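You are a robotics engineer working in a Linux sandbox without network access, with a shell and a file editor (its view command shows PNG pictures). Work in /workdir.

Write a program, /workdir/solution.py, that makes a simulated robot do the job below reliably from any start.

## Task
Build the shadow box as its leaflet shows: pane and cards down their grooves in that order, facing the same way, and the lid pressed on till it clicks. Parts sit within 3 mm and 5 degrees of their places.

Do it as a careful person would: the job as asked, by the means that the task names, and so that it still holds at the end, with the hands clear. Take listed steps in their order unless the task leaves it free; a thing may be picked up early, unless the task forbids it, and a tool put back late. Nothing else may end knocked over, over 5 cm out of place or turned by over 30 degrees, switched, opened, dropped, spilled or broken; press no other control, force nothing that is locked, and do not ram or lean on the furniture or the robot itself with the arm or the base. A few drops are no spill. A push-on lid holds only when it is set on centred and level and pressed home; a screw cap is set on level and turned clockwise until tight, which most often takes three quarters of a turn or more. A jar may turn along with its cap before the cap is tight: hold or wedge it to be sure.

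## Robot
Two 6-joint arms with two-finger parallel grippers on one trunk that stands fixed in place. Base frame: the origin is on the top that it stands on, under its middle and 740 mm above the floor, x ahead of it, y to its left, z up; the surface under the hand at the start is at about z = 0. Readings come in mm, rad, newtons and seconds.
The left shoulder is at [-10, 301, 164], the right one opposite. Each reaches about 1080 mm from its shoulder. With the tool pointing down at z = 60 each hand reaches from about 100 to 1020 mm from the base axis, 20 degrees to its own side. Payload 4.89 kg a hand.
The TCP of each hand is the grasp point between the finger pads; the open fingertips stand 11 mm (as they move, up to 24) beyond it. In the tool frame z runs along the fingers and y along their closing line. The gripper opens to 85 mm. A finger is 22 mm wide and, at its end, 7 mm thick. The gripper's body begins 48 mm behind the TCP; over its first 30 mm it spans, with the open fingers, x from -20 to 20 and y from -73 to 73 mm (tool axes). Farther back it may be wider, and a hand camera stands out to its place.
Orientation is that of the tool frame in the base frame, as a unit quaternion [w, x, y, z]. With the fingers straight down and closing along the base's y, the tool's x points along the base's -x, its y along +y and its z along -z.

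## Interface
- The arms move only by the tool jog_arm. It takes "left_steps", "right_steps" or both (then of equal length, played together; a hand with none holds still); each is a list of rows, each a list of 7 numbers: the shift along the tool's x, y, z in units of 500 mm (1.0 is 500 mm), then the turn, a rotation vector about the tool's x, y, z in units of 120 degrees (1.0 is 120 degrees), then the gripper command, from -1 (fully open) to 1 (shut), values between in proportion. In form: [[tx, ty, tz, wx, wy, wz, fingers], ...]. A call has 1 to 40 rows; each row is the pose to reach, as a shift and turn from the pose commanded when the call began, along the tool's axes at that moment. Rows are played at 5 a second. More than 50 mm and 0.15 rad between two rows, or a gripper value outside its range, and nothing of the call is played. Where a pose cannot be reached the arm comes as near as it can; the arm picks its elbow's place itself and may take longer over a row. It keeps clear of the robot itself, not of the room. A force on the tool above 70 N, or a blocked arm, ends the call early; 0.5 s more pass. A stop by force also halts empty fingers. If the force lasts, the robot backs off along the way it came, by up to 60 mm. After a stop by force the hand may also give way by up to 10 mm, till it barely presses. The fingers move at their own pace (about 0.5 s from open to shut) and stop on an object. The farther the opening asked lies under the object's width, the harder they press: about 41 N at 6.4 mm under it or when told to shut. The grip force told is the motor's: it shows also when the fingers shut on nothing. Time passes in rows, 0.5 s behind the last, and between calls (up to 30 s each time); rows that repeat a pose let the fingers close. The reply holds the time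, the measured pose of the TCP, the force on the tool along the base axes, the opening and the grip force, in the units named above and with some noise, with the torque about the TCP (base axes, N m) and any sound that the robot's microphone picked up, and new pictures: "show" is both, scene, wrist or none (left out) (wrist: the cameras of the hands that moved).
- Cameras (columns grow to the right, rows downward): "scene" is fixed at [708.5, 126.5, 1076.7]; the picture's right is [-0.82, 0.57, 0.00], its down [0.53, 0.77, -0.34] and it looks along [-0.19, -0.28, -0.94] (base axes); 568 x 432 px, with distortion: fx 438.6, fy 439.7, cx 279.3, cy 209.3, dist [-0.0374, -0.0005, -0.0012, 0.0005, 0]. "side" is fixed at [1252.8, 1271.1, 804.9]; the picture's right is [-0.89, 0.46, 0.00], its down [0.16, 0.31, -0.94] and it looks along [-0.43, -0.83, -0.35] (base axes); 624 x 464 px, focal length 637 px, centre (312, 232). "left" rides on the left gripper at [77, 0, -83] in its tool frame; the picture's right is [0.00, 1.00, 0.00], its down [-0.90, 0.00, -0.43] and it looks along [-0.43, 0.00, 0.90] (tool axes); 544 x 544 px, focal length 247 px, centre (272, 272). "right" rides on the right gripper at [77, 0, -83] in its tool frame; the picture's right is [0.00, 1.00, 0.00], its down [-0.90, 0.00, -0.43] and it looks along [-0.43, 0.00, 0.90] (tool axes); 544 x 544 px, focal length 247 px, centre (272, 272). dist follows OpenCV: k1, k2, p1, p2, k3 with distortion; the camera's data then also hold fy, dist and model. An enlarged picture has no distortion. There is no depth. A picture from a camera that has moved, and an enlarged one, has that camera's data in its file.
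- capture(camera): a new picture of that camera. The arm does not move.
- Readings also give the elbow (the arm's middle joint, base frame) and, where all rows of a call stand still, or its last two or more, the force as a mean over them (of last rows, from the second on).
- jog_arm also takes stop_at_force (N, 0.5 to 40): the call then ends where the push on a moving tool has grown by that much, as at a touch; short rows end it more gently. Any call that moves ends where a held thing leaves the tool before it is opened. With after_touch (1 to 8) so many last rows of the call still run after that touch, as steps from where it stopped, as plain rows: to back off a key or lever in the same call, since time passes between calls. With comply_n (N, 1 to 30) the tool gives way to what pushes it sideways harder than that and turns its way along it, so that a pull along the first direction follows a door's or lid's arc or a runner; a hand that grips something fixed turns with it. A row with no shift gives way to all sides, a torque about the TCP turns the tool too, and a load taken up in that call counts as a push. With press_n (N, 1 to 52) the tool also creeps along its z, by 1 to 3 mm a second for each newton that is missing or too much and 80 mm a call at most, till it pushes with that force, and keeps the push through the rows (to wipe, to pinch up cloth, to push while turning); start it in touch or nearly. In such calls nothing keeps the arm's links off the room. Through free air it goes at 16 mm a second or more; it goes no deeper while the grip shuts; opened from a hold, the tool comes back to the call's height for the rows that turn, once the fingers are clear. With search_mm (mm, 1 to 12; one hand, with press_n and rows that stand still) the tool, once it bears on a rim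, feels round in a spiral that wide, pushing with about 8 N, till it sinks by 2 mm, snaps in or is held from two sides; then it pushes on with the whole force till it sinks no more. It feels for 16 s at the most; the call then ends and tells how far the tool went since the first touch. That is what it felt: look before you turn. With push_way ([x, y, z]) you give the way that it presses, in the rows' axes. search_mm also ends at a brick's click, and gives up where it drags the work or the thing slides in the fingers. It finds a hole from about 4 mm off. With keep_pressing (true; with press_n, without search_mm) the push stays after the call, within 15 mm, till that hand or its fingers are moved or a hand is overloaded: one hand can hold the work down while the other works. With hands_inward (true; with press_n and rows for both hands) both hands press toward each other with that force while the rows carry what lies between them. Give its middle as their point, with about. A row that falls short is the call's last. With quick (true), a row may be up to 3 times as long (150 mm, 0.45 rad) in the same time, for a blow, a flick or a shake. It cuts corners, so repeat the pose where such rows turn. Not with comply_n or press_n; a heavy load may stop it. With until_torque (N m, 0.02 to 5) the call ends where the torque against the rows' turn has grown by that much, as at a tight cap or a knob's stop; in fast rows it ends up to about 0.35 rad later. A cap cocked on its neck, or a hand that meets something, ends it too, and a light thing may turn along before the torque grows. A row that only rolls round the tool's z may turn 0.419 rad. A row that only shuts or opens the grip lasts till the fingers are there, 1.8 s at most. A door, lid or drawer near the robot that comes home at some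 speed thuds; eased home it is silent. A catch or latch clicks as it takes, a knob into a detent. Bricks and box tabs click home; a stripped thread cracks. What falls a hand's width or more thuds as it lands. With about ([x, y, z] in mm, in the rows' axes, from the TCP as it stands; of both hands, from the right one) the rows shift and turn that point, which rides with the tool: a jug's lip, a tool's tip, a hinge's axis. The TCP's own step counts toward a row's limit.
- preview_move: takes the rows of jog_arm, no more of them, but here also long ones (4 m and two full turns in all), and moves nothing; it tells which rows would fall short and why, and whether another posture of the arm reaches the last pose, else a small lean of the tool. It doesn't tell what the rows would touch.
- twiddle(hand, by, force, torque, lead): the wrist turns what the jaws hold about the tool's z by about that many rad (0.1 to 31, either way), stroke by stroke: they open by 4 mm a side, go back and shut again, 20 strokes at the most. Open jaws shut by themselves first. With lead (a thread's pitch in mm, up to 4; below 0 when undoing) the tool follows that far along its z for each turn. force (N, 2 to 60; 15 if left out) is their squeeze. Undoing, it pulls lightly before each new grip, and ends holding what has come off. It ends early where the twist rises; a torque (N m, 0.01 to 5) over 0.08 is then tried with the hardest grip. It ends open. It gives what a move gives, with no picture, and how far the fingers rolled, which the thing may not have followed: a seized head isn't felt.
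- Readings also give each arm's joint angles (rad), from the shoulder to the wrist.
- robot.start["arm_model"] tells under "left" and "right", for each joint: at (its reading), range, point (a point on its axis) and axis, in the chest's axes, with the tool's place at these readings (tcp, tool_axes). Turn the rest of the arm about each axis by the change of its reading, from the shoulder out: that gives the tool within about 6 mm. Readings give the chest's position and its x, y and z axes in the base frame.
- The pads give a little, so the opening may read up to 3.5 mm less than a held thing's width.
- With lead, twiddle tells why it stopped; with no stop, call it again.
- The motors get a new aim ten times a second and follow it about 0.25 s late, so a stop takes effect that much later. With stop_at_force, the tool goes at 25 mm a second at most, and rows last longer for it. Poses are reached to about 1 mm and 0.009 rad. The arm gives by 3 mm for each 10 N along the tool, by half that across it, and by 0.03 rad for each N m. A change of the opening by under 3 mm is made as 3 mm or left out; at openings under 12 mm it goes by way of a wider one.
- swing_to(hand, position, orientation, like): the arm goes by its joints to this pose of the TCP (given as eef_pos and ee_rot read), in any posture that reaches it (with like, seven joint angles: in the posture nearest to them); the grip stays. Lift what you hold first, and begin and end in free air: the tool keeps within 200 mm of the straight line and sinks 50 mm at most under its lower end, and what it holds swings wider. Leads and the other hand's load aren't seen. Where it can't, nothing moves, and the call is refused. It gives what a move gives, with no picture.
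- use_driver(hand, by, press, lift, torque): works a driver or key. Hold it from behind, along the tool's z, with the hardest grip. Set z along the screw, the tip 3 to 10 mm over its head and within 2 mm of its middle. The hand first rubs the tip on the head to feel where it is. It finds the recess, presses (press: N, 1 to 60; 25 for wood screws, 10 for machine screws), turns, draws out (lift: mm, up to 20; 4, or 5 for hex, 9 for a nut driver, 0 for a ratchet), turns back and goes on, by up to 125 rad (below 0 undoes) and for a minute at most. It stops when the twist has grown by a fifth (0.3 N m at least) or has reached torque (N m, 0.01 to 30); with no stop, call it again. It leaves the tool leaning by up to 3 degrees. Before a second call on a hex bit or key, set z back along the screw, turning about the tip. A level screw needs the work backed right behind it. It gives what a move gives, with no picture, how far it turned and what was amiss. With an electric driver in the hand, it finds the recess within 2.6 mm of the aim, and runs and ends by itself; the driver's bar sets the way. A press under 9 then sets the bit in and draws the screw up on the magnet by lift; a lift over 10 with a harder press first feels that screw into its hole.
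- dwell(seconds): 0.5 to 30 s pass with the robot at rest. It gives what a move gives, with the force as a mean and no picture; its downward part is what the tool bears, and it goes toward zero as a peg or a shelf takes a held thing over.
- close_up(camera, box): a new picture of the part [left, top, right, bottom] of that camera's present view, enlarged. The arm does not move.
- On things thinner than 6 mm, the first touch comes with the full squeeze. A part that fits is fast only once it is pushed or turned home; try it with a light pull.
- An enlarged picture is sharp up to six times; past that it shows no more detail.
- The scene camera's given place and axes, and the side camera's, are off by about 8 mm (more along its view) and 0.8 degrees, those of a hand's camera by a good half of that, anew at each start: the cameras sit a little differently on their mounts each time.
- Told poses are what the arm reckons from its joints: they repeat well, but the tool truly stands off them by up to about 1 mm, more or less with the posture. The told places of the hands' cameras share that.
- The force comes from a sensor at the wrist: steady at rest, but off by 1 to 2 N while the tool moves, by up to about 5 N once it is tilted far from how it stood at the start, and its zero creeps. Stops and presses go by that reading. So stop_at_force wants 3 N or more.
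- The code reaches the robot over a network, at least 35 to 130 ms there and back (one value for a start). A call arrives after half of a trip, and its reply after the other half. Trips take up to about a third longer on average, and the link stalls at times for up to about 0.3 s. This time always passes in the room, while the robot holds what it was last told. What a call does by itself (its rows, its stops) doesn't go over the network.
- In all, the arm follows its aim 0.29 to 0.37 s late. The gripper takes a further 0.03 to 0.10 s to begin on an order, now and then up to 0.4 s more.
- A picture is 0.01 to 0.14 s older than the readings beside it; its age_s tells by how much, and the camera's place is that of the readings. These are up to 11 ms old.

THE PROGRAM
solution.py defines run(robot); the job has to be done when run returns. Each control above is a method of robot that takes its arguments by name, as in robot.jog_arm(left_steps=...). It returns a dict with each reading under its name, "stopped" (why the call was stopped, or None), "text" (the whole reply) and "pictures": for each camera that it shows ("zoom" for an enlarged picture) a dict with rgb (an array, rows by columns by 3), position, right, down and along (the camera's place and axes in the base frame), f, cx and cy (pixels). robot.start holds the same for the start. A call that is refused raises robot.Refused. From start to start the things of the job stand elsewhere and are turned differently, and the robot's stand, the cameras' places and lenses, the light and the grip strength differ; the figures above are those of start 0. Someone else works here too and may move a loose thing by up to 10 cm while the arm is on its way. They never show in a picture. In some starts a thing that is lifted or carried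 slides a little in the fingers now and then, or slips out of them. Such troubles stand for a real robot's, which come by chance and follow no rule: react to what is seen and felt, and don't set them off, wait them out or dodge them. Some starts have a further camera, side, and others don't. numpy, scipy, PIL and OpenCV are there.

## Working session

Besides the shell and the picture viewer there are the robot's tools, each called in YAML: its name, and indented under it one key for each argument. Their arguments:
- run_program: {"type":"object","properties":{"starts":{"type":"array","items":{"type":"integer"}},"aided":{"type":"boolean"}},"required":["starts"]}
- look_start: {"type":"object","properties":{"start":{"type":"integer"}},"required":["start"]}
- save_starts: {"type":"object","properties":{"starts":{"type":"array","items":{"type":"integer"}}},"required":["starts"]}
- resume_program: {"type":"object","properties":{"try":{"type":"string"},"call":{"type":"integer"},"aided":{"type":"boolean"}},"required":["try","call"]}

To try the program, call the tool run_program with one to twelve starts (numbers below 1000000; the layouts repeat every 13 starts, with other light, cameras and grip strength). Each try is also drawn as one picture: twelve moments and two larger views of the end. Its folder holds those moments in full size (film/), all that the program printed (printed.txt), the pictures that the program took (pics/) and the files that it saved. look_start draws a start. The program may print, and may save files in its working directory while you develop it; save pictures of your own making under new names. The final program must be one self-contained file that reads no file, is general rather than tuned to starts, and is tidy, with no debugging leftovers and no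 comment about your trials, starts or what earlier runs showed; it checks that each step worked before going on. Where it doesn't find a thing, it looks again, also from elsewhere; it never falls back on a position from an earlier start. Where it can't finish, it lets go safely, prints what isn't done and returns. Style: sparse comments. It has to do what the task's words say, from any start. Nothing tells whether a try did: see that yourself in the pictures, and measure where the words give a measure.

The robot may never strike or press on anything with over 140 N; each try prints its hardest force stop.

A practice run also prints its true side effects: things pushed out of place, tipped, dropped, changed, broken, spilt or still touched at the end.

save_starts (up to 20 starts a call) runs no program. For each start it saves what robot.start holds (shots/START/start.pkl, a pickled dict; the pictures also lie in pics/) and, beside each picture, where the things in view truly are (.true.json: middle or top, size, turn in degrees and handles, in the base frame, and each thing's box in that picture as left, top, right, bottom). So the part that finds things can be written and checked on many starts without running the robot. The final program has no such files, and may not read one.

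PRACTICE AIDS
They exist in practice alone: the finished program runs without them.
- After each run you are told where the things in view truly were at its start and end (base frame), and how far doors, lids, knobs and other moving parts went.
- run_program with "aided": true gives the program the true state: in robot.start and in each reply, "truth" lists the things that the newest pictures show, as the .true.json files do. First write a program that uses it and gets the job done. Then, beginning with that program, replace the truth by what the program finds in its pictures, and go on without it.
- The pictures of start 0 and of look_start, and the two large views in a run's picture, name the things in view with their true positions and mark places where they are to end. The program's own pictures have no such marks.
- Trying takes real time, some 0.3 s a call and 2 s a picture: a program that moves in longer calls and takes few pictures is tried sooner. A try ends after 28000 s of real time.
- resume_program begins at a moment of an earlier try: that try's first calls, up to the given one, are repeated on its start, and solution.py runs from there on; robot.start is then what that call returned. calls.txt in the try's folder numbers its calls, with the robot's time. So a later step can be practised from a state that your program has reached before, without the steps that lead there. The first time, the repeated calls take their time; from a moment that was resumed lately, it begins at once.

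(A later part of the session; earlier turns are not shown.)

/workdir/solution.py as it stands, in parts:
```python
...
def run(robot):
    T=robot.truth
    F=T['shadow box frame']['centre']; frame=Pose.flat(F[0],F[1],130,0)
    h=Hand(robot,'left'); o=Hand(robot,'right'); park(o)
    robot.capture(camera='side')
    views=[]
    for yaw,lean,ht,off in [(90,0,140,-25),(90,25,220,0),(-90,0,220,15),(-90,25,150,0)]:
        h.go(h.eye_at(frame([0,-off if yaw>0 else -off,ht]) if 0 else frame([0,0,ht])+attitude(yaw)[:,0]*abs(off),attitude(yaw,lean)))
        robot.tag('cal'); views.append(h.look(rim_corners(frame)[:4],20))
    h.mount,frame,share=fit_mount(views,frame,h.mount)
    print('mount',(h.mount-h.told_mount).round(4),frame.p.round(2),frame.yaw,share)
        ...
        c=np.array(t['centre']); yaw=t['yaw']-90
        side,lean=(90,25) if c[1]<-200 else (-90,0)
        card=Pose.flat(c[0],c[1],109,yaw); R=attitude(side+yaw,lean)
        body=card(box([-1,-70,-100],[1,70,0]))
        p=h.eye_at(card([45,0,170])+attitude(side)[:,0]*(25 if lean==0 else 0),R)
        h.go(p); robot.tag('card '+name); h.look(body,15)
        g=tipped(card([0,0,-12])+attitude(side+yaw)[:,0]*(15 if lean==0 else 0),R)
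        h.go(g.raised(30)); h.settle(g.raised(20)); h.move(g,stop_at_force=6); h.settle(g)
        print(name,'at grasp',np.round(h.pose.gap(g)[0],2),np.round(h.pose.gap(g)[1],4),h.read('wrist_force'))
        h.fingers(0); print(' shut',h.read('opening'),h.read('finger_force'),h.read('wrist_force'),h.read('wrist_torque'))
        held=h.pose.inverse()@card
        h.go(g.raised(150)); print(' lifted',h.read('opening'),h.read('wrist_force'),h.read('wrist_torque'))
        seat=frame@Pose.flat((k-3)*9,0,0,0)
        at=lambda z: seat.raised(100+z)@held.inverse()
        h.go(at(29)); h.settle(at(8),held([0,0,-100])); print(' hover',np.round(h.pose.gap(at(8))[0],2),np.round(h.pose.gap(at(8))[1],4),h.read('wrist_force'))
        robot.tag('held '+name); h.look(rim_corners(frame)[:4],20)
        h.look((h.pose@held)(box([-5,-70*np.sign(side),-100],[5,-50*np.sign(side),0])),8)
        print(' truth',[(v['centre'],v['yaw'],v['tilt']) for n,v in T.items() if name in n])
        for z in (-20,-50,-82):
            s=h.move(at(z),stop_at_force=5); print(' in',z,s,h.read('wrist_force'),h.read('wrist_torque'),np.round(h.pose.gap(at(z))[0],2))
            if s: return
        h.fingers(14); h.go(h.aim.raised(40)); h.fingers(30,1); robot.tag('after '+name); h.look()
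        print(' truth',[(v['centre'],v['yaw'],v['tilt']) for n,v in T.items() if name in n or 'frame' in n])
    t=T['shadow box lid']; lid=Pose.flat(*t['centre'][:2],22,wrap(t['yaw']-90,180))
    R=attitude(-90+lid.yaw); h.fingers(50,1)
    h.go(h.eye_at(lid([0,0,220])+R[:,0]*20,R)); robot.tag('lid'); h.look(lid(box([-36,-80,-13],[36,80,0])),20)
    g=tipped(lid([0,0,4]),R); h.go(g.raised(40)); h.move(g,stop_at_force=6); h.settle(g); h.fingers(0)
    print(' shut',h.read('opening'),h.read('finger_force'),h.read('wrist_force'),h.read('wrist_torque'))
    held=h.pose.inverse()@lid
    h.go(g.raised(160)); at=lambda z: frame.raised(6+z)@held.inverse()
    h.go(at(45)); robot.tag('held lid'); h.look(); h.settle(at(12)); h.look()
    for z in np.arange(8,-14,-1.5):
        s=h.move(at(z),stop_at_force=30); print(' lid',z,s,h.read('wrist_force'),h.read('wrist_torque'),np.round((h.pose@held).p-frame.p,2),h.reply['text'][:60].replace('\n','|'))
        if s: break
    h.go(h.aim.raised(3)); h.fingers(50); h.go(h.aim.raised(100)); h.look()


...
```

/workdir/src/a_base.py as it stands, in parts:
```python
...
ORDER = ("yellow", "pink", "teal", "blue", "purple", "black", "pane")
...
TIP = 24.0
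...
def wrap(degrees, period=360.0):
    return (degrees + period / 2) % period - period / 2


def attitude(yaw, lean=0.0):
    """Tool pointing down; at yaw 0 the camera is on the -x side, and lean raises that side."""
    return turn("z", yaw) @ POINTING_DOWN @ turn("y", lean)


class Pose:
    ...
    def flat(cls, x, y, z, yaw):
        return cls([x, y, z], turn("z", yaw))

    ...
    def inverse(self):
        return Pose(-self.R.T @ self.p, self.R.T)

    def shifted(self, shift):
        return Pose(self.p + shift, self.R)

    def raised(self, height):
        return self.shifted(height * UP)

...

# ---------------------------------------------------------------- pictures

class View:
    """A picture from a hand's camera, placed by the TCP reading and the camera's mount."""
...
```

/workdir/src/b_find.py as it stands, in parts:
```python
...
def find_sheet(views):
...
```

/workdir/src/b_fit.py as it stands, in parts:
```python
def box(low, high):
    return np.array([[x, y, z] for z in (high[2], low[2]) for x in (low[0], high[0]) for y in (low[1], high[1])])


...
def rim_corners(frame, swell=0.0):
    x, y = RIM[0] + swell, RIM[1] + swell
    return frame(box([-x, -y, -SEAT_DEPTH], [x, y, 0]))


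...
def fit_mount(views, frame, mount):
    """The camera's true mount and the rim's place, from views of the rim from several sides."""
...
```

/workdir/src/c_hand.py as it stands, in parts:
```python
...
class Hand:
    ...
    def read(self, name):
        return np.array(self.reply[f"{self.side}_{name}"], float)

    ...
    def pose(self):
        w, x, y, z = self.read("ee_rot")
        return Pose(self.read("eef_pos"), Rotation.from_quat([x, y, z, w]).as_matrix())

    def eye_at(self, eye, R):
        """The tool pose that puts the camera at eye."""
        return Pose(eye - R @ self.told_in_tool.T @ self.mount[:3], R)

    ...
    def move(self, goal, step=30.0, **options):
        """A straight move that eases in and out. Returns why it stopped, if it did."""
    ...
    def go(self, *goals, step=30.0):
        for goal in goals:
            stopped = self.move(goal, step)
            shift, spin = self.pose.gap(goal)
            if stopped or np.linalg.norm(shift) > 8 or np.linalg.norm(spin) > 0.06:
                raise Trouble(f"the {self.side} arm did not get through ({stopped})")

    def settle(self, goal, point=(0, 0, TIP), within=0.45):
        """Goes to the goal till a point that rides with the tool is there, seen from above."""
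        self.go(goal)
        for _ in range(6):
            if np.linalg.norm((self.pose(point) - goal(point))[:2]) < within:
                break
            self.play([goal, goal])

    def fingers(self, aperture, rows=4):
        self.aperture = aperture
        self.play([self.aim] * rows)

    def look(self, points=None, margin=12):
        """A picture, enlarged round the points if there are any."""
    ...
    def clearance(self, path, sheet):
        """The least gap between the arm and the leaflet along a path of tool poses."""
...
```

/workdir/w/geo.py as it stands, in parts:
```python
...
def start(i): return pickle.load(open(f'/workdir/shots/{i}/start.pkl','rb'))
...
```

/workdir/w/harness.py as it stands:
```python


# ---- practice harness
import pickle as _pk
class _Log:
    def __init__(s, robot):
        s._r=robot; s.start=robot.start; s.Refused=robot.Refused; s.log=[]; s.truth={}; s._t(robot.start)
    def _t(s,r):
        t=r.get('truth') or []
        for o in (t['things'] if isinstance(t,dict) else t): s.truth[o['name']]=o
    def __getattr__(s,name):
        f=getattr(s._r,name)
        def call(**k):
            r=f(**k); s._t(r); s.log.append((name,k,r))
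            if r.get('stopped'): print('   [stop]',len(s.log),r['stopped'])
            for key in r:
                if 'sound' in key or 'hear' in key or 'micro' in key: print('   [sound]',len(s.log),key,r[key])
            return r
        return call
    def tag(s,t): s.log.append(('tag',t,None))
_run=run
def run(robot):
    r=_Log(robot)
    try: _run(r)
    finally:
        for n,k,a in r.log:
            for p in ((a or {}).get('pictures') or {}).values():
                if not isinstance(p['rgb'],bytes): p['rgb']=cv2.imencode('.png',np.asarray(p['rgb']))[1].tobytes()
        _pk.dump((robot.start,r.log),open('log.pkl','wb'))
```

```bash
cd /workdir; cat > w/aided.py <<'E'

def tipped(p,R): return Pose(np.asarray(p,float)-TIP*R[:,2],R)
def park(h):
    h.go(Pose([240,-270*h.mirror[1],640],attitude(0)),step=48)
def run(robot):
    T=robot.truth
    F=T['shadow box frame']['centre']; frame0=Pose.flat(F[0],F[1],130,0)
    H=[Hand(robot,s) for s in('left','right')]
    sheet,sc=find_sheet([View(robot.start['pictures'][h.side],h.pose.p,h.mount) for h in H])
    cur=[None]
    def use(h):
        if cur[0] is h: return
        park(H[1-H.index(h)]); cur[0]=h
        if h.frame is None:
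            views=[]
            for yaw,lean,ht,off in [(90,0,140,25),(90,25,220,0),(-90,0,220,15),(-90,25,150,0)]:
                h.go(h.eye_at(frame0([0,0,ht])+attitude(yaw)[:,0]*off,attitude(yaw,lean)),step=45)
                robot.tag('cal'); views.append(h.look(rim_corners(frame0)[:4],20))
            h.mount,h.frame,share=fit_mount(views,frame0,h.mount)
            print(h.side,'mount',(h.mount-h.told_mount).round(4),h.frame.p.round(2),round(h.frame.yaw,2),share)
            h.go(h.eye_at(np.array([480,F[1],480]),attitude(0,20)),step=45); robot.tag('over'); h.look()
    for k,name in enumerate(ORDER):
        t=[v for n,v in T.items() if name in n][0]
        c=np.array(t['centre']); yaw=t['yaw']-90
        card=Pose.flat(c[0],c[1],109,yaw); opts=[]
        for h in H:
            for side in(90,-90):
                for cost,(lean,off) in enumerate([(-10,0),(-20,0),(-20,25)]):
                    R=attitude(side,lean); held=tipped(np.array([0,0,-27])+attitude(side)[:,0]*off,R).inverse()
                    seat=frame0@Pose.flat((k-3)*9,0,0,0)
                    cl=h.clearance([p@held.inverse() for p in(card,card.raised(150),seat.raised(129),seat.raised(30))],sheet)
                    opts.append((min(cl,30)-3*cost+2*(h is cur[0])+cl/200,h,side,lean,held,cl))
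        _,h,side,lean,held,cl=max(opts,key=lambda o:o[0]); print('==',name,h.side,side,lean,round(cl))
        use(h); frame=h.frame; h.aperture=30
        R=attitude(side+yaw); body=card(box([-1,-70,-100],[1,70,0]))
        p=h.eye_at(card([45,0,175])+R[:,0]*25,R)
        h.go(p,step=45); robot.tag('card '+name); h.look(body,15)
        g=card@held.inverse()
        h.go(g.raised(40)); s=h.move(g,stop_at_force=6); h.settle(g)
        h.fingers(0); print(' shut',s,h.read('opening'),h.read('finger_force'),h.read('wrist_force'))
        held=h.pose.inverse()@card
        near=lambda:(h.pose@held)(box([-5,-72*np.sign(side),-100],[5,-15*np.sign(side),0]))
        robot.tag('grip '+name); h.look(near(),8)
        seat=frame@Pose.flat((k-3)*9,0,0,0)
        at=lambda z: seat.raised(100+z)@held.inverse()
        try:
            h.go(g.raised(150)); h.go(at(29))
        except Trouble as e:
            print(' LOST',h.pose.p); robot.tag('lost '+name); h.look(); print(' truth',[(v['centre'],v['yaw'],v['tilt']) for n,v in T.items() if name in n]); h.fingers(30); continue
        robot.tag('held '+name); h.look(near(),8); h.look(rim_corners(frame)[:4],20)
        t=[v for n,v in T.items() if name in n][0]; d=np.array(t['centre'])-(h.pose@held)([0,0,-50])
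        print(' slide',d.round(1),t['yaw'],t['tilt'],t['size'],t['foot_top_z'],h.read('opening'))
        held=h.pose.inverse()@(h.pose@held).shifted(d*(np.abs(d)>1.6))
        h.settle(at(5),held([0,0,-100]))
        end=h.aim.raised(frame.p[2]+2+11*abs(np.sin(np.radians(lean)))-h.aim([0,0,TIP])[2])
        for goal in (at(-20),end):
            s=h.move(goal,stop_at_force=5); print(' in',s,h.read('wrist_force'),h.read('wrist_torque'))
            if s: break
        h.fingers(14); h.go(h.aim.raised(40)); h.aperture=30; h.go(h.eye_at(frame([0,0,170])+R[:,0]*25,R)); robot.tag('after '+name); h.look(rim_corners(frame)[:4],20)
        print(' truth',[(v['centre'],v['yaw'],v['tilt']) for n,v in T.items() if name in n or 'frame' in n])
    t=T['shadow box lid']; lid=Pose.flat(*t['centre'][:2],22,wrap(t['yaw']-90,180))
    h=max(H,key=lambda h:h.clearance([tipped(lid.p,attitude(0))],sheet)); use(h); frame=h.frame
    side=90 if h.side=='right' else -90
    R=attitude(side+lid.yaw); h.aperture=50
    h.go(h.eye_at(lid([0,0,220])+R[:,0]*20,R)); robot.tag('lid'); h.look(lid(box([-36,-80,-13],[36,80,0])),20)
    t=T['shadow box lid']; print('lid',t['centre'],t['yaw']); lid=Pose.flat(*t['centre'][:2],22,wrap(t['yaw']-90,180)); R=attitude(side+lid.yaw)
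    g=tipped(lid([0,0,2]),R); h.go(g.raised(40)); h.move(g,stop_at_force=6); h.settle(g); h.fingers(0)
    print(' shut',h.read('opening'),h.read('finger_force'),h.read('wrist_force'),h.read('wrist_torque'))
    held=h.pose.inverse()@lid; robot.tag('grip lid'); h.look()
    h.go(g.raised(160)); at=lambda z: frame.raised(6+z)@held.inverse()
    h.go(at(45)); robot.tag('held lid'); h.look(); t=T['shadow box lid']; print(' slide',(np.array(t['centre'])-(h.pose@held)([0,0,3.5])).round(1),t['yaw'],t['tilt']); h.settle(at(12))
    for z in np.arange(8,-14,-2):
        s=h.move(at(z),stop_at_force=35); print(' lid',z,s,h.read('wrist_force'),h.read('wrist_torque'),np.round((h.pose@held).p-frame.p,2),h.reply['text'][:40].replace('\n','|'))
        if s: break
    h.go(h.aim.raised(3)); h.fingers(50); h.go(h.aim.raised(100)); h.look()
E
cat > mk_aided.sh <<'E'
cat src/a_base.py src/b_fit.py src/b_find.py src/c_hand.py w/aided.py w/harness.py > solution.py
E
sh mk_aided.sh
```

```text
(no output)
```

run_program:
  starts: [1,2]
  aided: true

```text
start 1: the program crashed; ended at 131 s after 73 calls; force stops 0; side effects: none; picture: runs/007_start1/film.png
truly, at the start (base frame, mm): shadow box frame middle [445.0, -50.0, 70.0], turned 90.0 degrees; white rimmed pane middle [571.0, 170.0, 59.0], turned 90.0 degrees; black scenery card middle [501.0, -270.0, 59.0], turned 90.0 degrees; purple scenery card middle [472.0, 170.0, 59.0], turned 90.0 degrees; blue scenery card middle [580.0, -270.0, 59.0], turned 90.0 degrees; teal scenery card middle [420.0, -270.0, 59.0], turned 90.0 degrees; pink scenery card middle [370.0, 170.0, 59.0], turned 90.0 degrees; yellow scenery card middle [341.0, -270.0, 59.0], turned 90.0 degrees; shadow box lid middle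 [601.0, -54.0, 26.0], turned -76.0 degrees; shadow box leaflet middle [183.0, -120.0, 133.0], turned 89.0 degrees; shadow box board middle [470.0, -50.0, 13.0], turned 90.0 degrees
truly, at the end (base frame, mm): shadow box frame middle [445.0, -50.0, 70.0], turned 90.0 degrees; white rimmed pane middle [571.0, 170.0, 59.0], turned 90.0 degrees; black scenery card middle [501.0, -270.0, 59.0], turned 90.0 degrees; purple scenery card middle [472.0, 170.0, 59.0], turned 90.0 degrees; blue scenery card middle [580.0, -270.0, 59.0], turned 90.0 degrees; teal scenery card middle [436.0, -51.0, 73.0], turned 90.0 degrees; pink scenery card middle [427.0, -51.0, 73.0], turned 90.0 degrees; yellow scenery card middle [417.0, -50.0, 73.0], turned 90.0 degrees; shadow box lid middle [601.0, -54.0, 26.0], turned -76.0 degrees; shadow box board middle [470.0, -50.0, 13.0], turned 90.0 degrees; shadow box leaflet middle [183.0, -120.0, 133.0], turned 89.0 degrees
== yellow left 90 -10 87
left mount [-4.3574e+00  2.4264e+00  6.0704e+00  5.8000e-03  8.8000e-03 -6.0000e-03] [444.67 -50.43 128.61] 0.07 0.9764065335753176
 shut None 2.1 33.0 [-1.1  0.   0.6]
 slide [-0.2  0.2 -2.8] 90.0 0 [140.0, 2.0, 100.0] [155.0, 255.0] 2.1
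 in None [ 1.5  0.3 -0.2] [-0.03  0.05 -0.03]
 in None [ 0.5 -0.3  0.2] [0.   0.08 0.02]
 truth [([444.0, -50.0, 70.0], 90.0, 0), ([417.0, -51.0, 73.0], 90.0, 0)]
== pink left -90 -10 131
 shut None 1.7 32.8 [ 0.1  0.7 -0.4]
 slide [-0.1 -0.3 -0.4] 90.0 0 [140.0, 2.0, 100.0] [157.0, 257.0] 1.7
 in None [-0.2  0.4  0.3] [-0.11  0.05  0.03]
 in None [-0.2  0.5  0.4] [-0.09 -0.03  0.02]
 truth [([444.0, -50.0, 70.0], 90.0, 0), ([427.0, -51.0, 73.0], 90.0, 0)]
== teal left -90 -10 115
 shut None 1.7 32.7 [ 0.1  0.8 -0.1]
 slide [ 0.2 -0.4  0. ] 90.0 0 [140.0, 2.0, 100.0] [157.0, 257.0] 1.7
 in None [ 0.2  0.2 -0.6] [-0.09  0.01  0.02]
 in None [ 0.4  0.  -0.2] [-0.04  0.04 -0.01]
 truth [([445.0, -50.0, 70.0], 90.0, 0), ([436.0, -51.0, 73.0], 90.0, 0)]
== blue left -90 -10 52
Traceback (most recent call last):
  File "solution.py", line 508, in run
    try: _run(r)
         ~~~~^^^
  File "solution.py", line 446, in run
    h.go(p,step=45); robot.tag('card '+name); h.look(body,15)
    ~~~~^^^^^^^^^^^
  File "solution.py", line 342, in go
    raise Trouble(f"the {self.side} arm did not get through ({stopped})")
<run_path>.Trouble: the left arm did not get through (None)

start 2: the program crashed; ended at 28 s after 12 calls; force stops 0; side effects: shadow leaflet is still touched; picture: runs/007_start2/film.png
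truly, at the start (base frame, mm): shadow box frame middle [445.0, -100.0, 70.0], turned 90.0 degrees; white rimmed pane middle [574.0, 97.0, 59.0], turned 90.0 degrees; black scenery card middle [502.0, -343.0, 59.0], turned 90.0 degrees; purple scenery card middle [474.0, 98.0, 59.0], turned 90.0 degrees; blue scenery card middle [581.0, -343.0, 59.0], turned 90.0 degrees; teal scenery card middle [421.0, -342.0, 59.0], turned 90.0 degrees; pink scenery card middle [373.0, 98.0, 59.0], turned 90.0 degrees; yellow scenery card middle [342.0, -342.0, 59.0], turned 90.0 degrees; shadow box lid middle [599.0, -148.0, 26.0], turned -60.0 degrees; shadow box board middle [472.0, -122.0, 13.0], turned 90.0 degrees
truly, at the end (base frame, mm): shadow box frame middle [445.0, -100.0, 70.0], turned 90.0 degrees; white rimmed pane middle [574.0, 97.0, 59.0], turned 90.0 degrees; black scenery card middle [502.0, -343.0, 59.0], turned 90.0 degrees; purple scenery card middle [474.0, 98.0, 59.0], turned 90.0 degrees; blue scenery card middle [581.0, -343.0, 59.0], turned 90.0 degrees; teal scenery card middle [421.0, -342.0, 59.0], turned 90.0 degrees; pink scenery card middle [373.0, 98.0, 59.0], turned 90.0 degrees; yellow scenery card middle [342.0, -342.0, 59.0], turned 90.0 degrees; shadow box lid middle [599.0, -148.0, 26.0], turned -60.0 degrees; shadow box board middle [472.0, -122.0, 13.0], turned 90.0 degrees; shadow box leaflet middle [177.0, -119.0, 133.0], turned 88.0 degrees
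== yellow left -90 -10 89
left mount [ 1.5849e+00 -2.5695e+00  7.9514e+00 -2.6000e-03 -2.0000e-04  5.3000e-03] [ 444.4  -100.59  129.37] -0.22 0.9855855855855856
   [stop] 17 stopped in row 20 (left hand): the arm was blocked (upper arm on something outside); the commanded pose is now the measured one
Traceback (most recent call last):
  File "solution.py", line 508, in run
    try: _run(r)
         ~~~~^^^
  File "solution.py", line 446, in run
    h.go(p,step=45); robot.tag('card '+name); h.look(body,15)
    ~~~~^^^^^^^^^^^
  File "solution.py", line 342, in go
    raise Trouble(f"the {self.side} arm did not get through ({stopped})")
<run_path>.Trouble: the left arm did not get through (stopped in row 20 (left hand): the arm was blocked (upper arm on something outside); the commanded pose is now the measured one)
```

```bash
cd /workdir; cat runs/007_start1/printed.txt | cut -c1-170
```

```text
== yellow left 90 -10 87
left mount [-4.3574e+00  2.4264e+00  6.0704e+00  5.8000e-03  8.8000e-03 -6.0000e-03] [444.67 -50.43 128.61] 0.07 0.9764065335753176
 shut None 2.1 33.0 [-1.1  0.   0.6]
 slide [-0.2  0.2 -2.8] 90.0 0 [140.0, 2.0, 100.0] [155.0, 255.0] 2.1
 in None [ 1.5  0.3 -0.2] [-0.03  0.05 -0.03]
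 in None [ 0.5 -0.3  0.2] [0.   0.08 0.02]
 truth [([444.0, -50.0, 70.0], 90.0, 0), ([417.0, -51.0, 73.0], 90.0, 0)]
== pink left -90 -10 131
 shut None 1.7 32.8 [ 0.1  0.7 -0.4]
 slide [-0.1 -0.3 -0.4] 90.0 0 [140.0, 2.0, 100.0] [157.0, 257.0] 1.7
 in None [-0.2  0.4  0.3] [-0.11  0.05  0.03]
 in None [-0.2  0.5  0.4] [-0.09 -0.03  0.02]
 truth [([444.0, -50.0, 70.0], 90.0, 0), ([427.0, -51.0, 73.0], 90.0, 0)]
== teal left -90 -10 115
 shut None 1.7 32.7 [ 0.1  0.8 -0.1]
 slide [ 0.2 -0.4  0. ] 90.0 0 [140.0, 2.0, 100.0] [157.0, 257.0] 1.7
 in None [ 0.2  0.2 -0.6] [-0.09  0.01  0.02]
 in None [ 0.4  0.  -0.2] [-0.04  0.04 -0.01]
 truth [([445.0, -50.0, 70.0], 90.0, 0), ([436.0, -51.0, 73.0], 90.0, 0)]
== blue left -90 -10 52
Traceback (most recent call last):
  File "solution.py", line 508, in run
    try: _run(r)
         ~~~~^^^
  File "solution.py", line 446, in run
    h.go(p,step=45); robot.tag('card '+name); h.look(body,15)
    ~~~~^^^^^^^^^^^
  File "solution.py", line 342, in go
    raise Trouble(f"the {self.side} arm did not get through ({stopped})")
<run_path>.Trouble: the left arm did not get through (None)
```

```bash
cd /workdir && ls && wc -l src/* w/*.py && cat src/a_base.py src/b_fit.py
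```

```text
mk_aided.sh
pics
runs
shots
solution.py
src
start0
w
  125 src/a_base.py
   47 src/b_find.py
  106 src/b_fit.py
  131 src/c_hand.py
   75 w/aided.py
   33 w/geo.py
   29 w/harness.py
   47 w/kin.py
   15 w/lg.py
   33 w/lib0.py
   14 w/mont.py
    8 w/t1.py
   49 w/t2.py
   56 w/t3.py
   19 w/t4.py
   13 w/t5.py
   24 w/t6.py
   27 w/t7.py
   10 w/t8.py
   23 w/t9.py
  884 total
"""Builds the shadow box: six cards and the pane down their grooves, then the lid.

Lengths are in mm in the base frame. A thing's own axes are x through its face
(towards the viewer), y along it and z up.
"""
import cv2
import numpy as np
from scipy.ndimage import gaussian_filter1d, map_coordinates
from scipy.optimize import least_squares, minimize
from scipy.spatial.transform import Rotation

# The leaflet's steps, from the back wall to the window.
ORDER = ("yellow", "pink", "teal", "blue", "purple", "black", "pane")
GROOVE_PITCH = 9.0
RIM = (36.0, 80.0)
RIM_Z = 130.0
BOARD_Z = 9.0
SEAT_DEPTH = 107.0
CARD_W, CARD_H, CARD_T = 140.0, 100.0, 2.0
LID_TOP, KNOB_H, KNOB_D, PLUG_H = 13.0, 20.0, 22.0, 7.0
SHEET_W, SHEET_H = 420, 297
# The leaflet's drawings: left, top, right, bottom and shade.
SHEET_BLOCKS = [(8, 5, 192, 24, 0.6), (18, 53, 84, 110, 0.1), (28, 234, 78, 284, 0.6),
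                (140, 215, 218, 286, 0.1), (266, 220, 400, 288, 0.1)]
SHEET_BLOCKS += [(22 + 101 * (k % 4), 54 + 88 * (k // 4), 86 + 101 * (k % 4), 112 + 88 * (k // 4), 0.45)
                 for k in range(1, 8)]

TIP = 24.0
UP = np.array([0.0, 0.0, 1.0])
POINTING_DOWN = np.diag([-1.0, 1.0, -1.0])


class Trouble(Exception):
    pass


def turn(axis, degrees):
    return Rotation.from_euler(axis, degrees, degrees=True).as_matrix()


def wrap(degrees, period=360.0):
    return (degrees + period / 2) % period - period / 2


def attitude(yaw, lean=0.0):
    """Tool pointing down; at yaw 0 the camera is on the -x side, and lean raises that side."""
    return turn("z", yaw) @ POINTING_DOWN @ turn("y", lean)


class Pose:
    def __init__(self, p, R):
        self.p, self.R = np.array(p, float), R

    @classmethod
    def flat(cls, x, y, z, yaw):
        return cls([x, y, z], turn("z", yaw))

    @property
    def yaw(self):
        return np.degrees(np.arctan2(self.R[1, 0], self.R[0, 0]))

    def __call__(self, points):
        return np.asarray(points, float) @ self.R.T + self.p

    def __matmul__(self, other):
        return Pose(self(other.p), self.R @ other.R)

    def inverse(self):
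        return Pose(-self.R.T @ self.p, self.R.T)

    def shifted(self, shift):
        return Pose(self.p + shift, self.R)

    def raised(self, height):
        return self.shifted(height * UP)

    def gap(self, other):
        """Shift and rotation vector that lead to other, in this pose's axes."""
        return self.R.T @ (other.p - self.p), Rotation.from_matrix(self.R.T @ other.R).as_rotvec()

    def toward(self, other, share):
        shift, spin = self.gap(other)
        return self @ Pose(share * shift, Rotation.from_rotvec(share * spin).as_matrix())


# ---------------------------------------------------------------- pictures

class View:
    """A picture from a hand's camera, placed by the TCP reading and the camera's mount."""

    def __init__(self, picture, tcp, mount):
        self.rgb = np.asarray(picture["rgb"]).astype(np.float32)
        self.told = np.array([picture[k] for k in ("right", "down", "along")], float)
        self.f, self.centre = picture["f"], np.array([picture["cx"], picture["cy"]], float)
        self.tcp = np.array(tcp, float)
        self.place(mount)

    def place(self, mount):
        self.eye = self.tcp + self.told.T @ mount[:3]
        self.axes = Rotation.from_rotvec(mount[3:]).as_matrix().T @ self.told
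        return self

    def project(self, points):
        d = (np.asarray(points, float) - self.eye) @ self.axes.T
        return self.centre + self.f * d[..., :2] / np.maximum(d[..., 2:], 1.0)

    def inside(self, uv, margin=2):
        size = np.array(self.rgb.shape[1::-1])
        return ((uv > margin) & (uv < size - margin)).all(-1)

    def hidden(self, uv):
        """Where the hand's own fingers may be."""
        x, y = np.moveaxis((uv - self.centre) / self.f, -1, 0)
        return (y > 0.16) & (np.abs(x) > 0.3) | (y > 0.5)

    def scale(self, point):
        """Pixels per mm at a point."""
        return self.f / ((np.asarray(point) - self.eye) @ self.axes[2])


def sample(image, uv):
    at = [uv[..., 1] - 0.5, uv[..., 0] - 0.5]
    if image.ndim == 2:
        return map_coordinates(image, at, order=1, mode="nearest")
    return np.stack([sample(image[..., k], uv) for k in range(image.shape[2])], -1)


def box(low, high):
    return np.array([[x, y, z] for z in (high[2], low[2]) for x in (low[0], high[0]) for y in (low[1], high[1])])


def board_colour(view):
    """The colour of the grey board, which fills much of every picture."""
    rgb = view.rgb[::4, ::4].reshape(-1, 3) + 4
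    tint = np.log(rgb[:, [0, 2]] / rgb[:, [1]])
    grey = (np.abs(tint).max(1) < 0.22) & (rgb[:, 1] > 70)
    return np.median(rgb[grey], axis=0) if grey.sum() > 50 else np.full(3, 180.0)


def woodness(view):
    """0 on grey, 1 on wood."""
    rgb, grey = view.rgb + 10, board_colour(view) + 6
    return np.clip((np.log(rgb[..., 0] / rgb[..., 2] * grey[2] / grey[0]) - 0.05) / 0.35, 0, 1)


def trace(view, image, a, b, reach):
    """Points near the line a-b where image falls most steeply towards the outside."""
    length = np.linalg.norm(b - a)
    along = (b - a) / length
    out = np.array([along[1], -along[0]])
    feet = a + np.linspace(0.04, 0.96, int(np.clip(length / 6, 3, 40)))[:, None] * (b - a)
    feet = feet[view.inside(feet, 4)]
    offsets = np.arange(-reach - 2, reach + 2.1, 0.5)
    grid = feet[:, None] + offsets[:, None] * out
    profile = np.mean([sample(image, grid + k * along) for k in (-2, 0, 2)], 0)
    fall = -gaussian_filter1d(profile, 2.0, axis=1, order=1, mode="nearest")
    rows, peak = np.arange(len(feet)), 3 + np.argmax(fall[:, 3:-3], axis=1)
    before, top, after = (fall[rows, peak + k] for k in (-1, 0, 1))
    good = (top > 0.03) & (top >= before) & (top >= after)
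    nudge = 0.25 * (after - before) / np.maximum(2 * top - before - after, 1e-6)
    return (feet + (offsets[peak] + nudge)[:, None] * out)[good], len(feet)


class Fit:
    """Fits the outline of a convex body to pictures.

    corners(x, view) gives the body's corners for parameters x; images hold how much each pixel
    looks like the body; usable(i, j) tells which edges count; reaches are search widths in mm.
    """

    def __init__(self, x0, spread, corners, views, images, reaches, usable=lambda i, j: True):
        self.corners, self.x = corners, np.array(x0, float)
        x0, spread = self.x.copy(), np.array(spread, float)
        for reach in reaches:
            self.marks, self.sought = [], 0
            for view, image in zip(views, images):
                body = corners(self.x, view)
                uv = view.project(body)
                hull = cv2.convexHull(uv.astype(np.float32), returnPoints=False).ravel()
                for i, j in zip(hull, np.roll(hull, -1)):
                    if usable(i, j) and np.linalg.norm(uv[i] - uv[j]) > 12:
                        scale = view.scale((body[i] + body[j]) / 2)
                        points, sought = trace(view, image, uv[i], uv[j], max(reach * scale, 2.0))
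                        self.marks.append((view, i, j, points, scale))
                        self.sought += sought
            softness = max(0.15, reach / 8)
            self.x = least_squares(lambda x: np.r_[self.misses(x), softness * (x - x0) / spread], self.x,
                                   loss="cauchy", f_scale=softness, x_scale=spread, max_nfev=25).x
        self.share = np.sum(np.abs(self.misses(self.x)) < 0.5) / max(self.sought, 1)

    def misses(self, x):
        found, projected = [np.zeros(0)], {}
        for view, i, j, points, scale in self.marks:
            if id(view) not in projected:
                projected[id(view)] = view.project(self.corners(x, view))
            a, b = projected[id(view)][[i, j]]
            along = (b - a) / np.linalg.norm(b - a)
            found.append((points - a) @ [along[1], -along[0]] / scale)
        return np.concatenate(found)


def rim_corners(frame, swell=0.0):
    x, y = RIM[0] + swell, RIM[1] + swell
    return frame(box([-x, -y, -SEAT_DEPTH], [x, y, 0]))


def on_top(i, j):
    return i < 4 and j < 4


def fit_frame(views, frame, reaches=(6, 2.5, 1)):
    """Where the rim lies, at its known height."""
    def place(x):
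        return Pose.flat(x[0], x[1], frame.p[2], x[2])

    fit = Fit([*frame.p[:2], frame.yaw, 0.3], [20, 20, 10, 0.1], lambda x, _: rim_corners(place(x), x[3]),
              views, [woodness(v) for v in views], reaches, on_top)
    return place(fit.x), fit.share


def fit_mount(views, frame, mount):
    """The camera's true mount and the rim's place, from views of the rim from several sides."""
    def corners(x, view):
        view.place(x[5:])
        return rim_corners(Pose.flat(*x[:4]), x[4])

    fit = Fit([*frame.p, frame.yaw, 0.3, *mount], [20, 20, 3, 10, 0.3, 5, 5, 5, 0.015, 0.015, 0.015], corners,
              views, [woodness(v) for v in views], (14, 7, 3, 1.2, 0.8), on_top)
    for view in views:
        view.place(fit.x[5:])
    return fit.x[5:], Pose.flat(*fit.x[:4]), fit.share
```

```bash
cd /workdir && cat src/b_find.py src/c_hand.py
```

```text
# ---------------------------------------------------------------- finding things

def sheet_at(x, y, yaw):
    """The leaflet's sheet, from the middle of its lower edge."""
    return Pose.flat(x, y, 3, yaw) @ Pose([0, 0, 0], turn("y", -30))


def sheet_pattern():
    """Points on the sheet and how light the print is there."""
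    ink = np.ones((SHEET_H, SHEET_W), np.float32)
    for left, top, right, bottom, shade in SHEET_BLOCKS:
        ink[top:bottom, left:right] = shade
    ink = cv2.GaussianBlur(ink, (0, 0), 5)
    v, u = np.mgrid[4:SHEET_H:8, 4:SHEET_W:8].reshape(2, -1)
    return np.c_[0 * u, u - SHEET_W / 2, SHEET_H - v], ink[v, u]


def find_sheet(views):
    points, shades = sheet_pattern()
    images = [cv2.GaussianBlur(v.rgb[..., 2], (0, 0), 2) for v in views]

    def match(x):
        total, seen, placed = 0.0, 0.0, sheet_at(*x)(points)
        for view, image in zip(views, images):
            uv = view.project(placed)
            ok = view.inside(uv) & ~view.hidden(uv)
            if ok.mean() > 0.12:
                total += ok.mean() * correlation(sample(image, uv[ok]), shades[ok])
                seen += ok.mean()
        return total / (seen + 0.1)

    start = max(((x, y, 0) for x in range(200, 360, 14) for y in range(-260, 260, 14)), key=match)
    best = climb(match, start, (6, 6, 3))
    return sheet_at(*best), match(best)


def correlation(a, b):
    a, b = a - a.mean(), b - b.mean()
    return a @ b / np.sqrt((a @ a) * (b @ b) + 1e-9)


def climb(score, start, steps):
    simplex = np.array(start, float) + np.r_[np.zeros((1, len(steps))), np.diag(steps)]
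    return minimize(lambda x: -score(x), simplex[0], method="Nelder-Mead",
                    options=dict(initial_simplex=simplex, xatol=0.1, fatol=1e-3, maxfev=250)).x


# ---------------------------------------------------------------- arms

def between(a, b, share):
    """A tool pose on the way from a to b; the wrist turns by way of yaw 0, clear of its stops."""
    yaw_a, yaw_b = (np.degrees(np.arctan2(-pose.R[0, 1], pose.R[1, 1])) for pose in (a, b))
    tilt = Pose(a.p, turn("z", -yaw_a) @ a.R).toward(Pose(b.p, turn("z", -yaw_b) @ b.R), share)
    return Pose(tilt.p, turn("z", yaw_a + share * (yaw_b - yaw_a)) @ tilt.R)


class Hand:
    def __init__(self, robot, side):
        self.robot, self.side = robot, side
        self.reply = robot.start
        self.aperture = float(np.clip(self.read("opening"), 0, 85))
        model = robot.start["arm_model"][side]
        self.shoulder = np.add(model["point"][0], robot.start["chest position"])
        self.mirror = np.array([1.0, -1.0 if side == "left" else 1.0, 1.0])
        picture = robot.start["pictures"][side]
        told = np.array([picture[k] for k in ("right", "down", "along")], float)
        self.told_mount = np.r_[told @ (picture["position"] - self.pose.p), 0, 0, 0]
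        self.mount = self.told_mount.copy()
        self.told_in_tool = told @ self.pose.R
        self.aim = self.pose
        self.frame = None

    def read(self, name):
        return np.array(self.reply[f"{self.side}_{name}"], float)

    @property
    def pose(self):
        w, x, y, z = self.read("ee_rot")
        return Pose(self.read("eef_pos"), Rotation.from_quat([x, y, z, w]).as_matrix())

    def eye_at(self, eye, R):
        """The tool pose that puts the camera at eye."""
        return Pose(eye - R @ self.told_in_tool.T @ self.mount[:3], R)

    def play(self, poses, **options):
        fingers = 1 - 2 * self.aperture / 85
        rows = [[float(v) for v in (*shift / 500, *spin / np.radians(120), fingers)]
                for shift, spin in map(self.aim.gap, poses)]
        self.reply = self.robot.jog_arm(**{self.side + "_steps": rows}, show="none", **options)
        # The joints come to rest somewhere near their aim, so the readings correct it only in part.
        stopped, miss = self.reply["stopped"], np.linalg.norm(self.pose.p - poses[-1].p)
        self.aim = self.pose if stopped or miss > 15 else poses[-1].toward(self.pose, 0.3 * (miss < 2))
        return stopped

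    def move(self, goal, step=30.0, **options):
        """A straight move that eases in and out. Returns why it stopped, if it did."""
        shift, spin = self.aim.gap(goal)
        rows = 1.6 * max(np.linalg.norm(shift) / step, np.linalg.norm(spin) / 0.14)
        if rows > 37:
            return self.move(between(self.aim, goal, 0.5), step, **options) or self.move(goal, step, **options)
        shares = (1 - np.cos(np.linspace(0, np.pi, int(rows) + 2)[1:])) / 2
        return self.play([between(self.aim, goal, s) for s in shares] + [goal], **options)

    def go(self, *goals, step=30.0):
        for goal in goals:
            stopped = self.move(goal, step)
            shift, spin = self.pose.gap(goal)
            if stopped or np.linalg.norm(shift) > 8 or np.linalg.norm(spin) > 0.06:
                raise Trouble(f"the {self.side} arm did not get through ({stopped})")

    def settle(self, goal, point=(0, 0, TIP), within=0.45):
        """Goes to the goal till a point that rides with the tool is there, seen from above."""
        self.go(goal)
        for _ in range(6):
            if np.linalg.norm((self.pose(point) - goal(point))[:2]) < within:
                break
            self.play([goal, goal])

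    def fingers(self, aperture, rows=4):
        self.aperture = aperture
        self.play([self.aim] * rows)

    def look(self, points=None, margin=12):
        """A picture, enlarged round the points if there are any."""
        if points is None:
            picture = self.robot.capture(camera=self.side)["pictures"][self.side]
            return View(picture, self.pose.p, self.mount)
        whole = self.robot.start["pictures"][self.side]
        axes = self.told_in_tool @ self.pose.R.T
        guess = View({**whole, **dict(zip(("right", "down", "along"), axes))}, self.pose.p, self.mount)
        uv = guess.project(points).reshape(-1, 2)
        size = np.array(guess.rgb.shape[1::-1])
        side = int(np.clip(np.ptp(uv, axis=0).max() + 2 * margin, size.min() / 6, size.min()))
        corner = np.clip((uv.min(0) + uv.max(0) - side) / 2, 0, size - side).astype(int)
        box = [int(v) for v in (*corner, *(corner + side))]
        picture = self.robot.close_up(camera=self.side, box=box)["pictures"]["zoom"]
        return View(picture, self.pose.p, self.mount)

    def links(self, pose):
        """The arm at a tool pose as capsules (end, end, radius), or None out of reach."""
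        base, z = self.shoulder * self.mirror, pose.R[:, 2] * self.mirror
        wrist = pose.p * self.mirror - 242 * z
        d = wrist - base
        radius = np.hypot(d[0], d[1])
        if radius < 170:
            return None
        pan = np.arctan2(d[1], d[0]) - np.arcsin(134 / radius)
        ahead, inward = turn("z", np.degrees(pan)).T[:2]
        link = np.cross(z, inward)
        knuckle = wrist - 100 * link / np.linalg.norm(link)
        out, up = (knuckle - base) @ ahead, knuckle[2] - base[2]
        span = np.hypot(out, up)
        if span > 795:
            return None
        rise = np.arctan2(up, out) + np.arccos((425 ** 2 + span ** 2 - 392 ** 2) / (2 * 425 * span))
        elbow = base + 425 * (np.cos(rise) * ahead + np.sin(rise) * UP)
        capsules = [(base + 38 * inward, base + 178 * inward, 62),
                    (base + 138 * inward, elbow + 138 * inward, 50),
                    (elbow + 20 * inward, elbow + 150 * inward, 60),
                    (elbow, knuckle - 127 * inward, 42),
                    (wrist, wrist + 180 * z, 50)]
        return [(a * self.mirror, b * self.mirror, r) for a, b, r in capsules]

    def clearance(self, path, sheet):
        """The least gap between the arm and the leaflet along a path of tool poses."""
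        poses = [path[0]] + [between(a, b, s) for a, b in zip(path, path[1:]) for s in (0.25, 0.5, 0.75, 1)]
        along, into_sheet, least = np.linspace(0, 1, 24)[:, None], sheet.inverse(), np.inf
        for pose in poses:
            capsules = self.links(pose)
            if capsules is None:
                return -np.inf
            for a, b, radius in capsules:
                q = into_sheet(a + along * (b - a))
                nearest = np.clip(q, [-4, -SHEET_W / 2, 0], [0, SHEET_W / 2, SHEET_H + 3])
                least = min(least, np.linalg.norm(q - nearest, axis=1).min() - radius)
        return least
```

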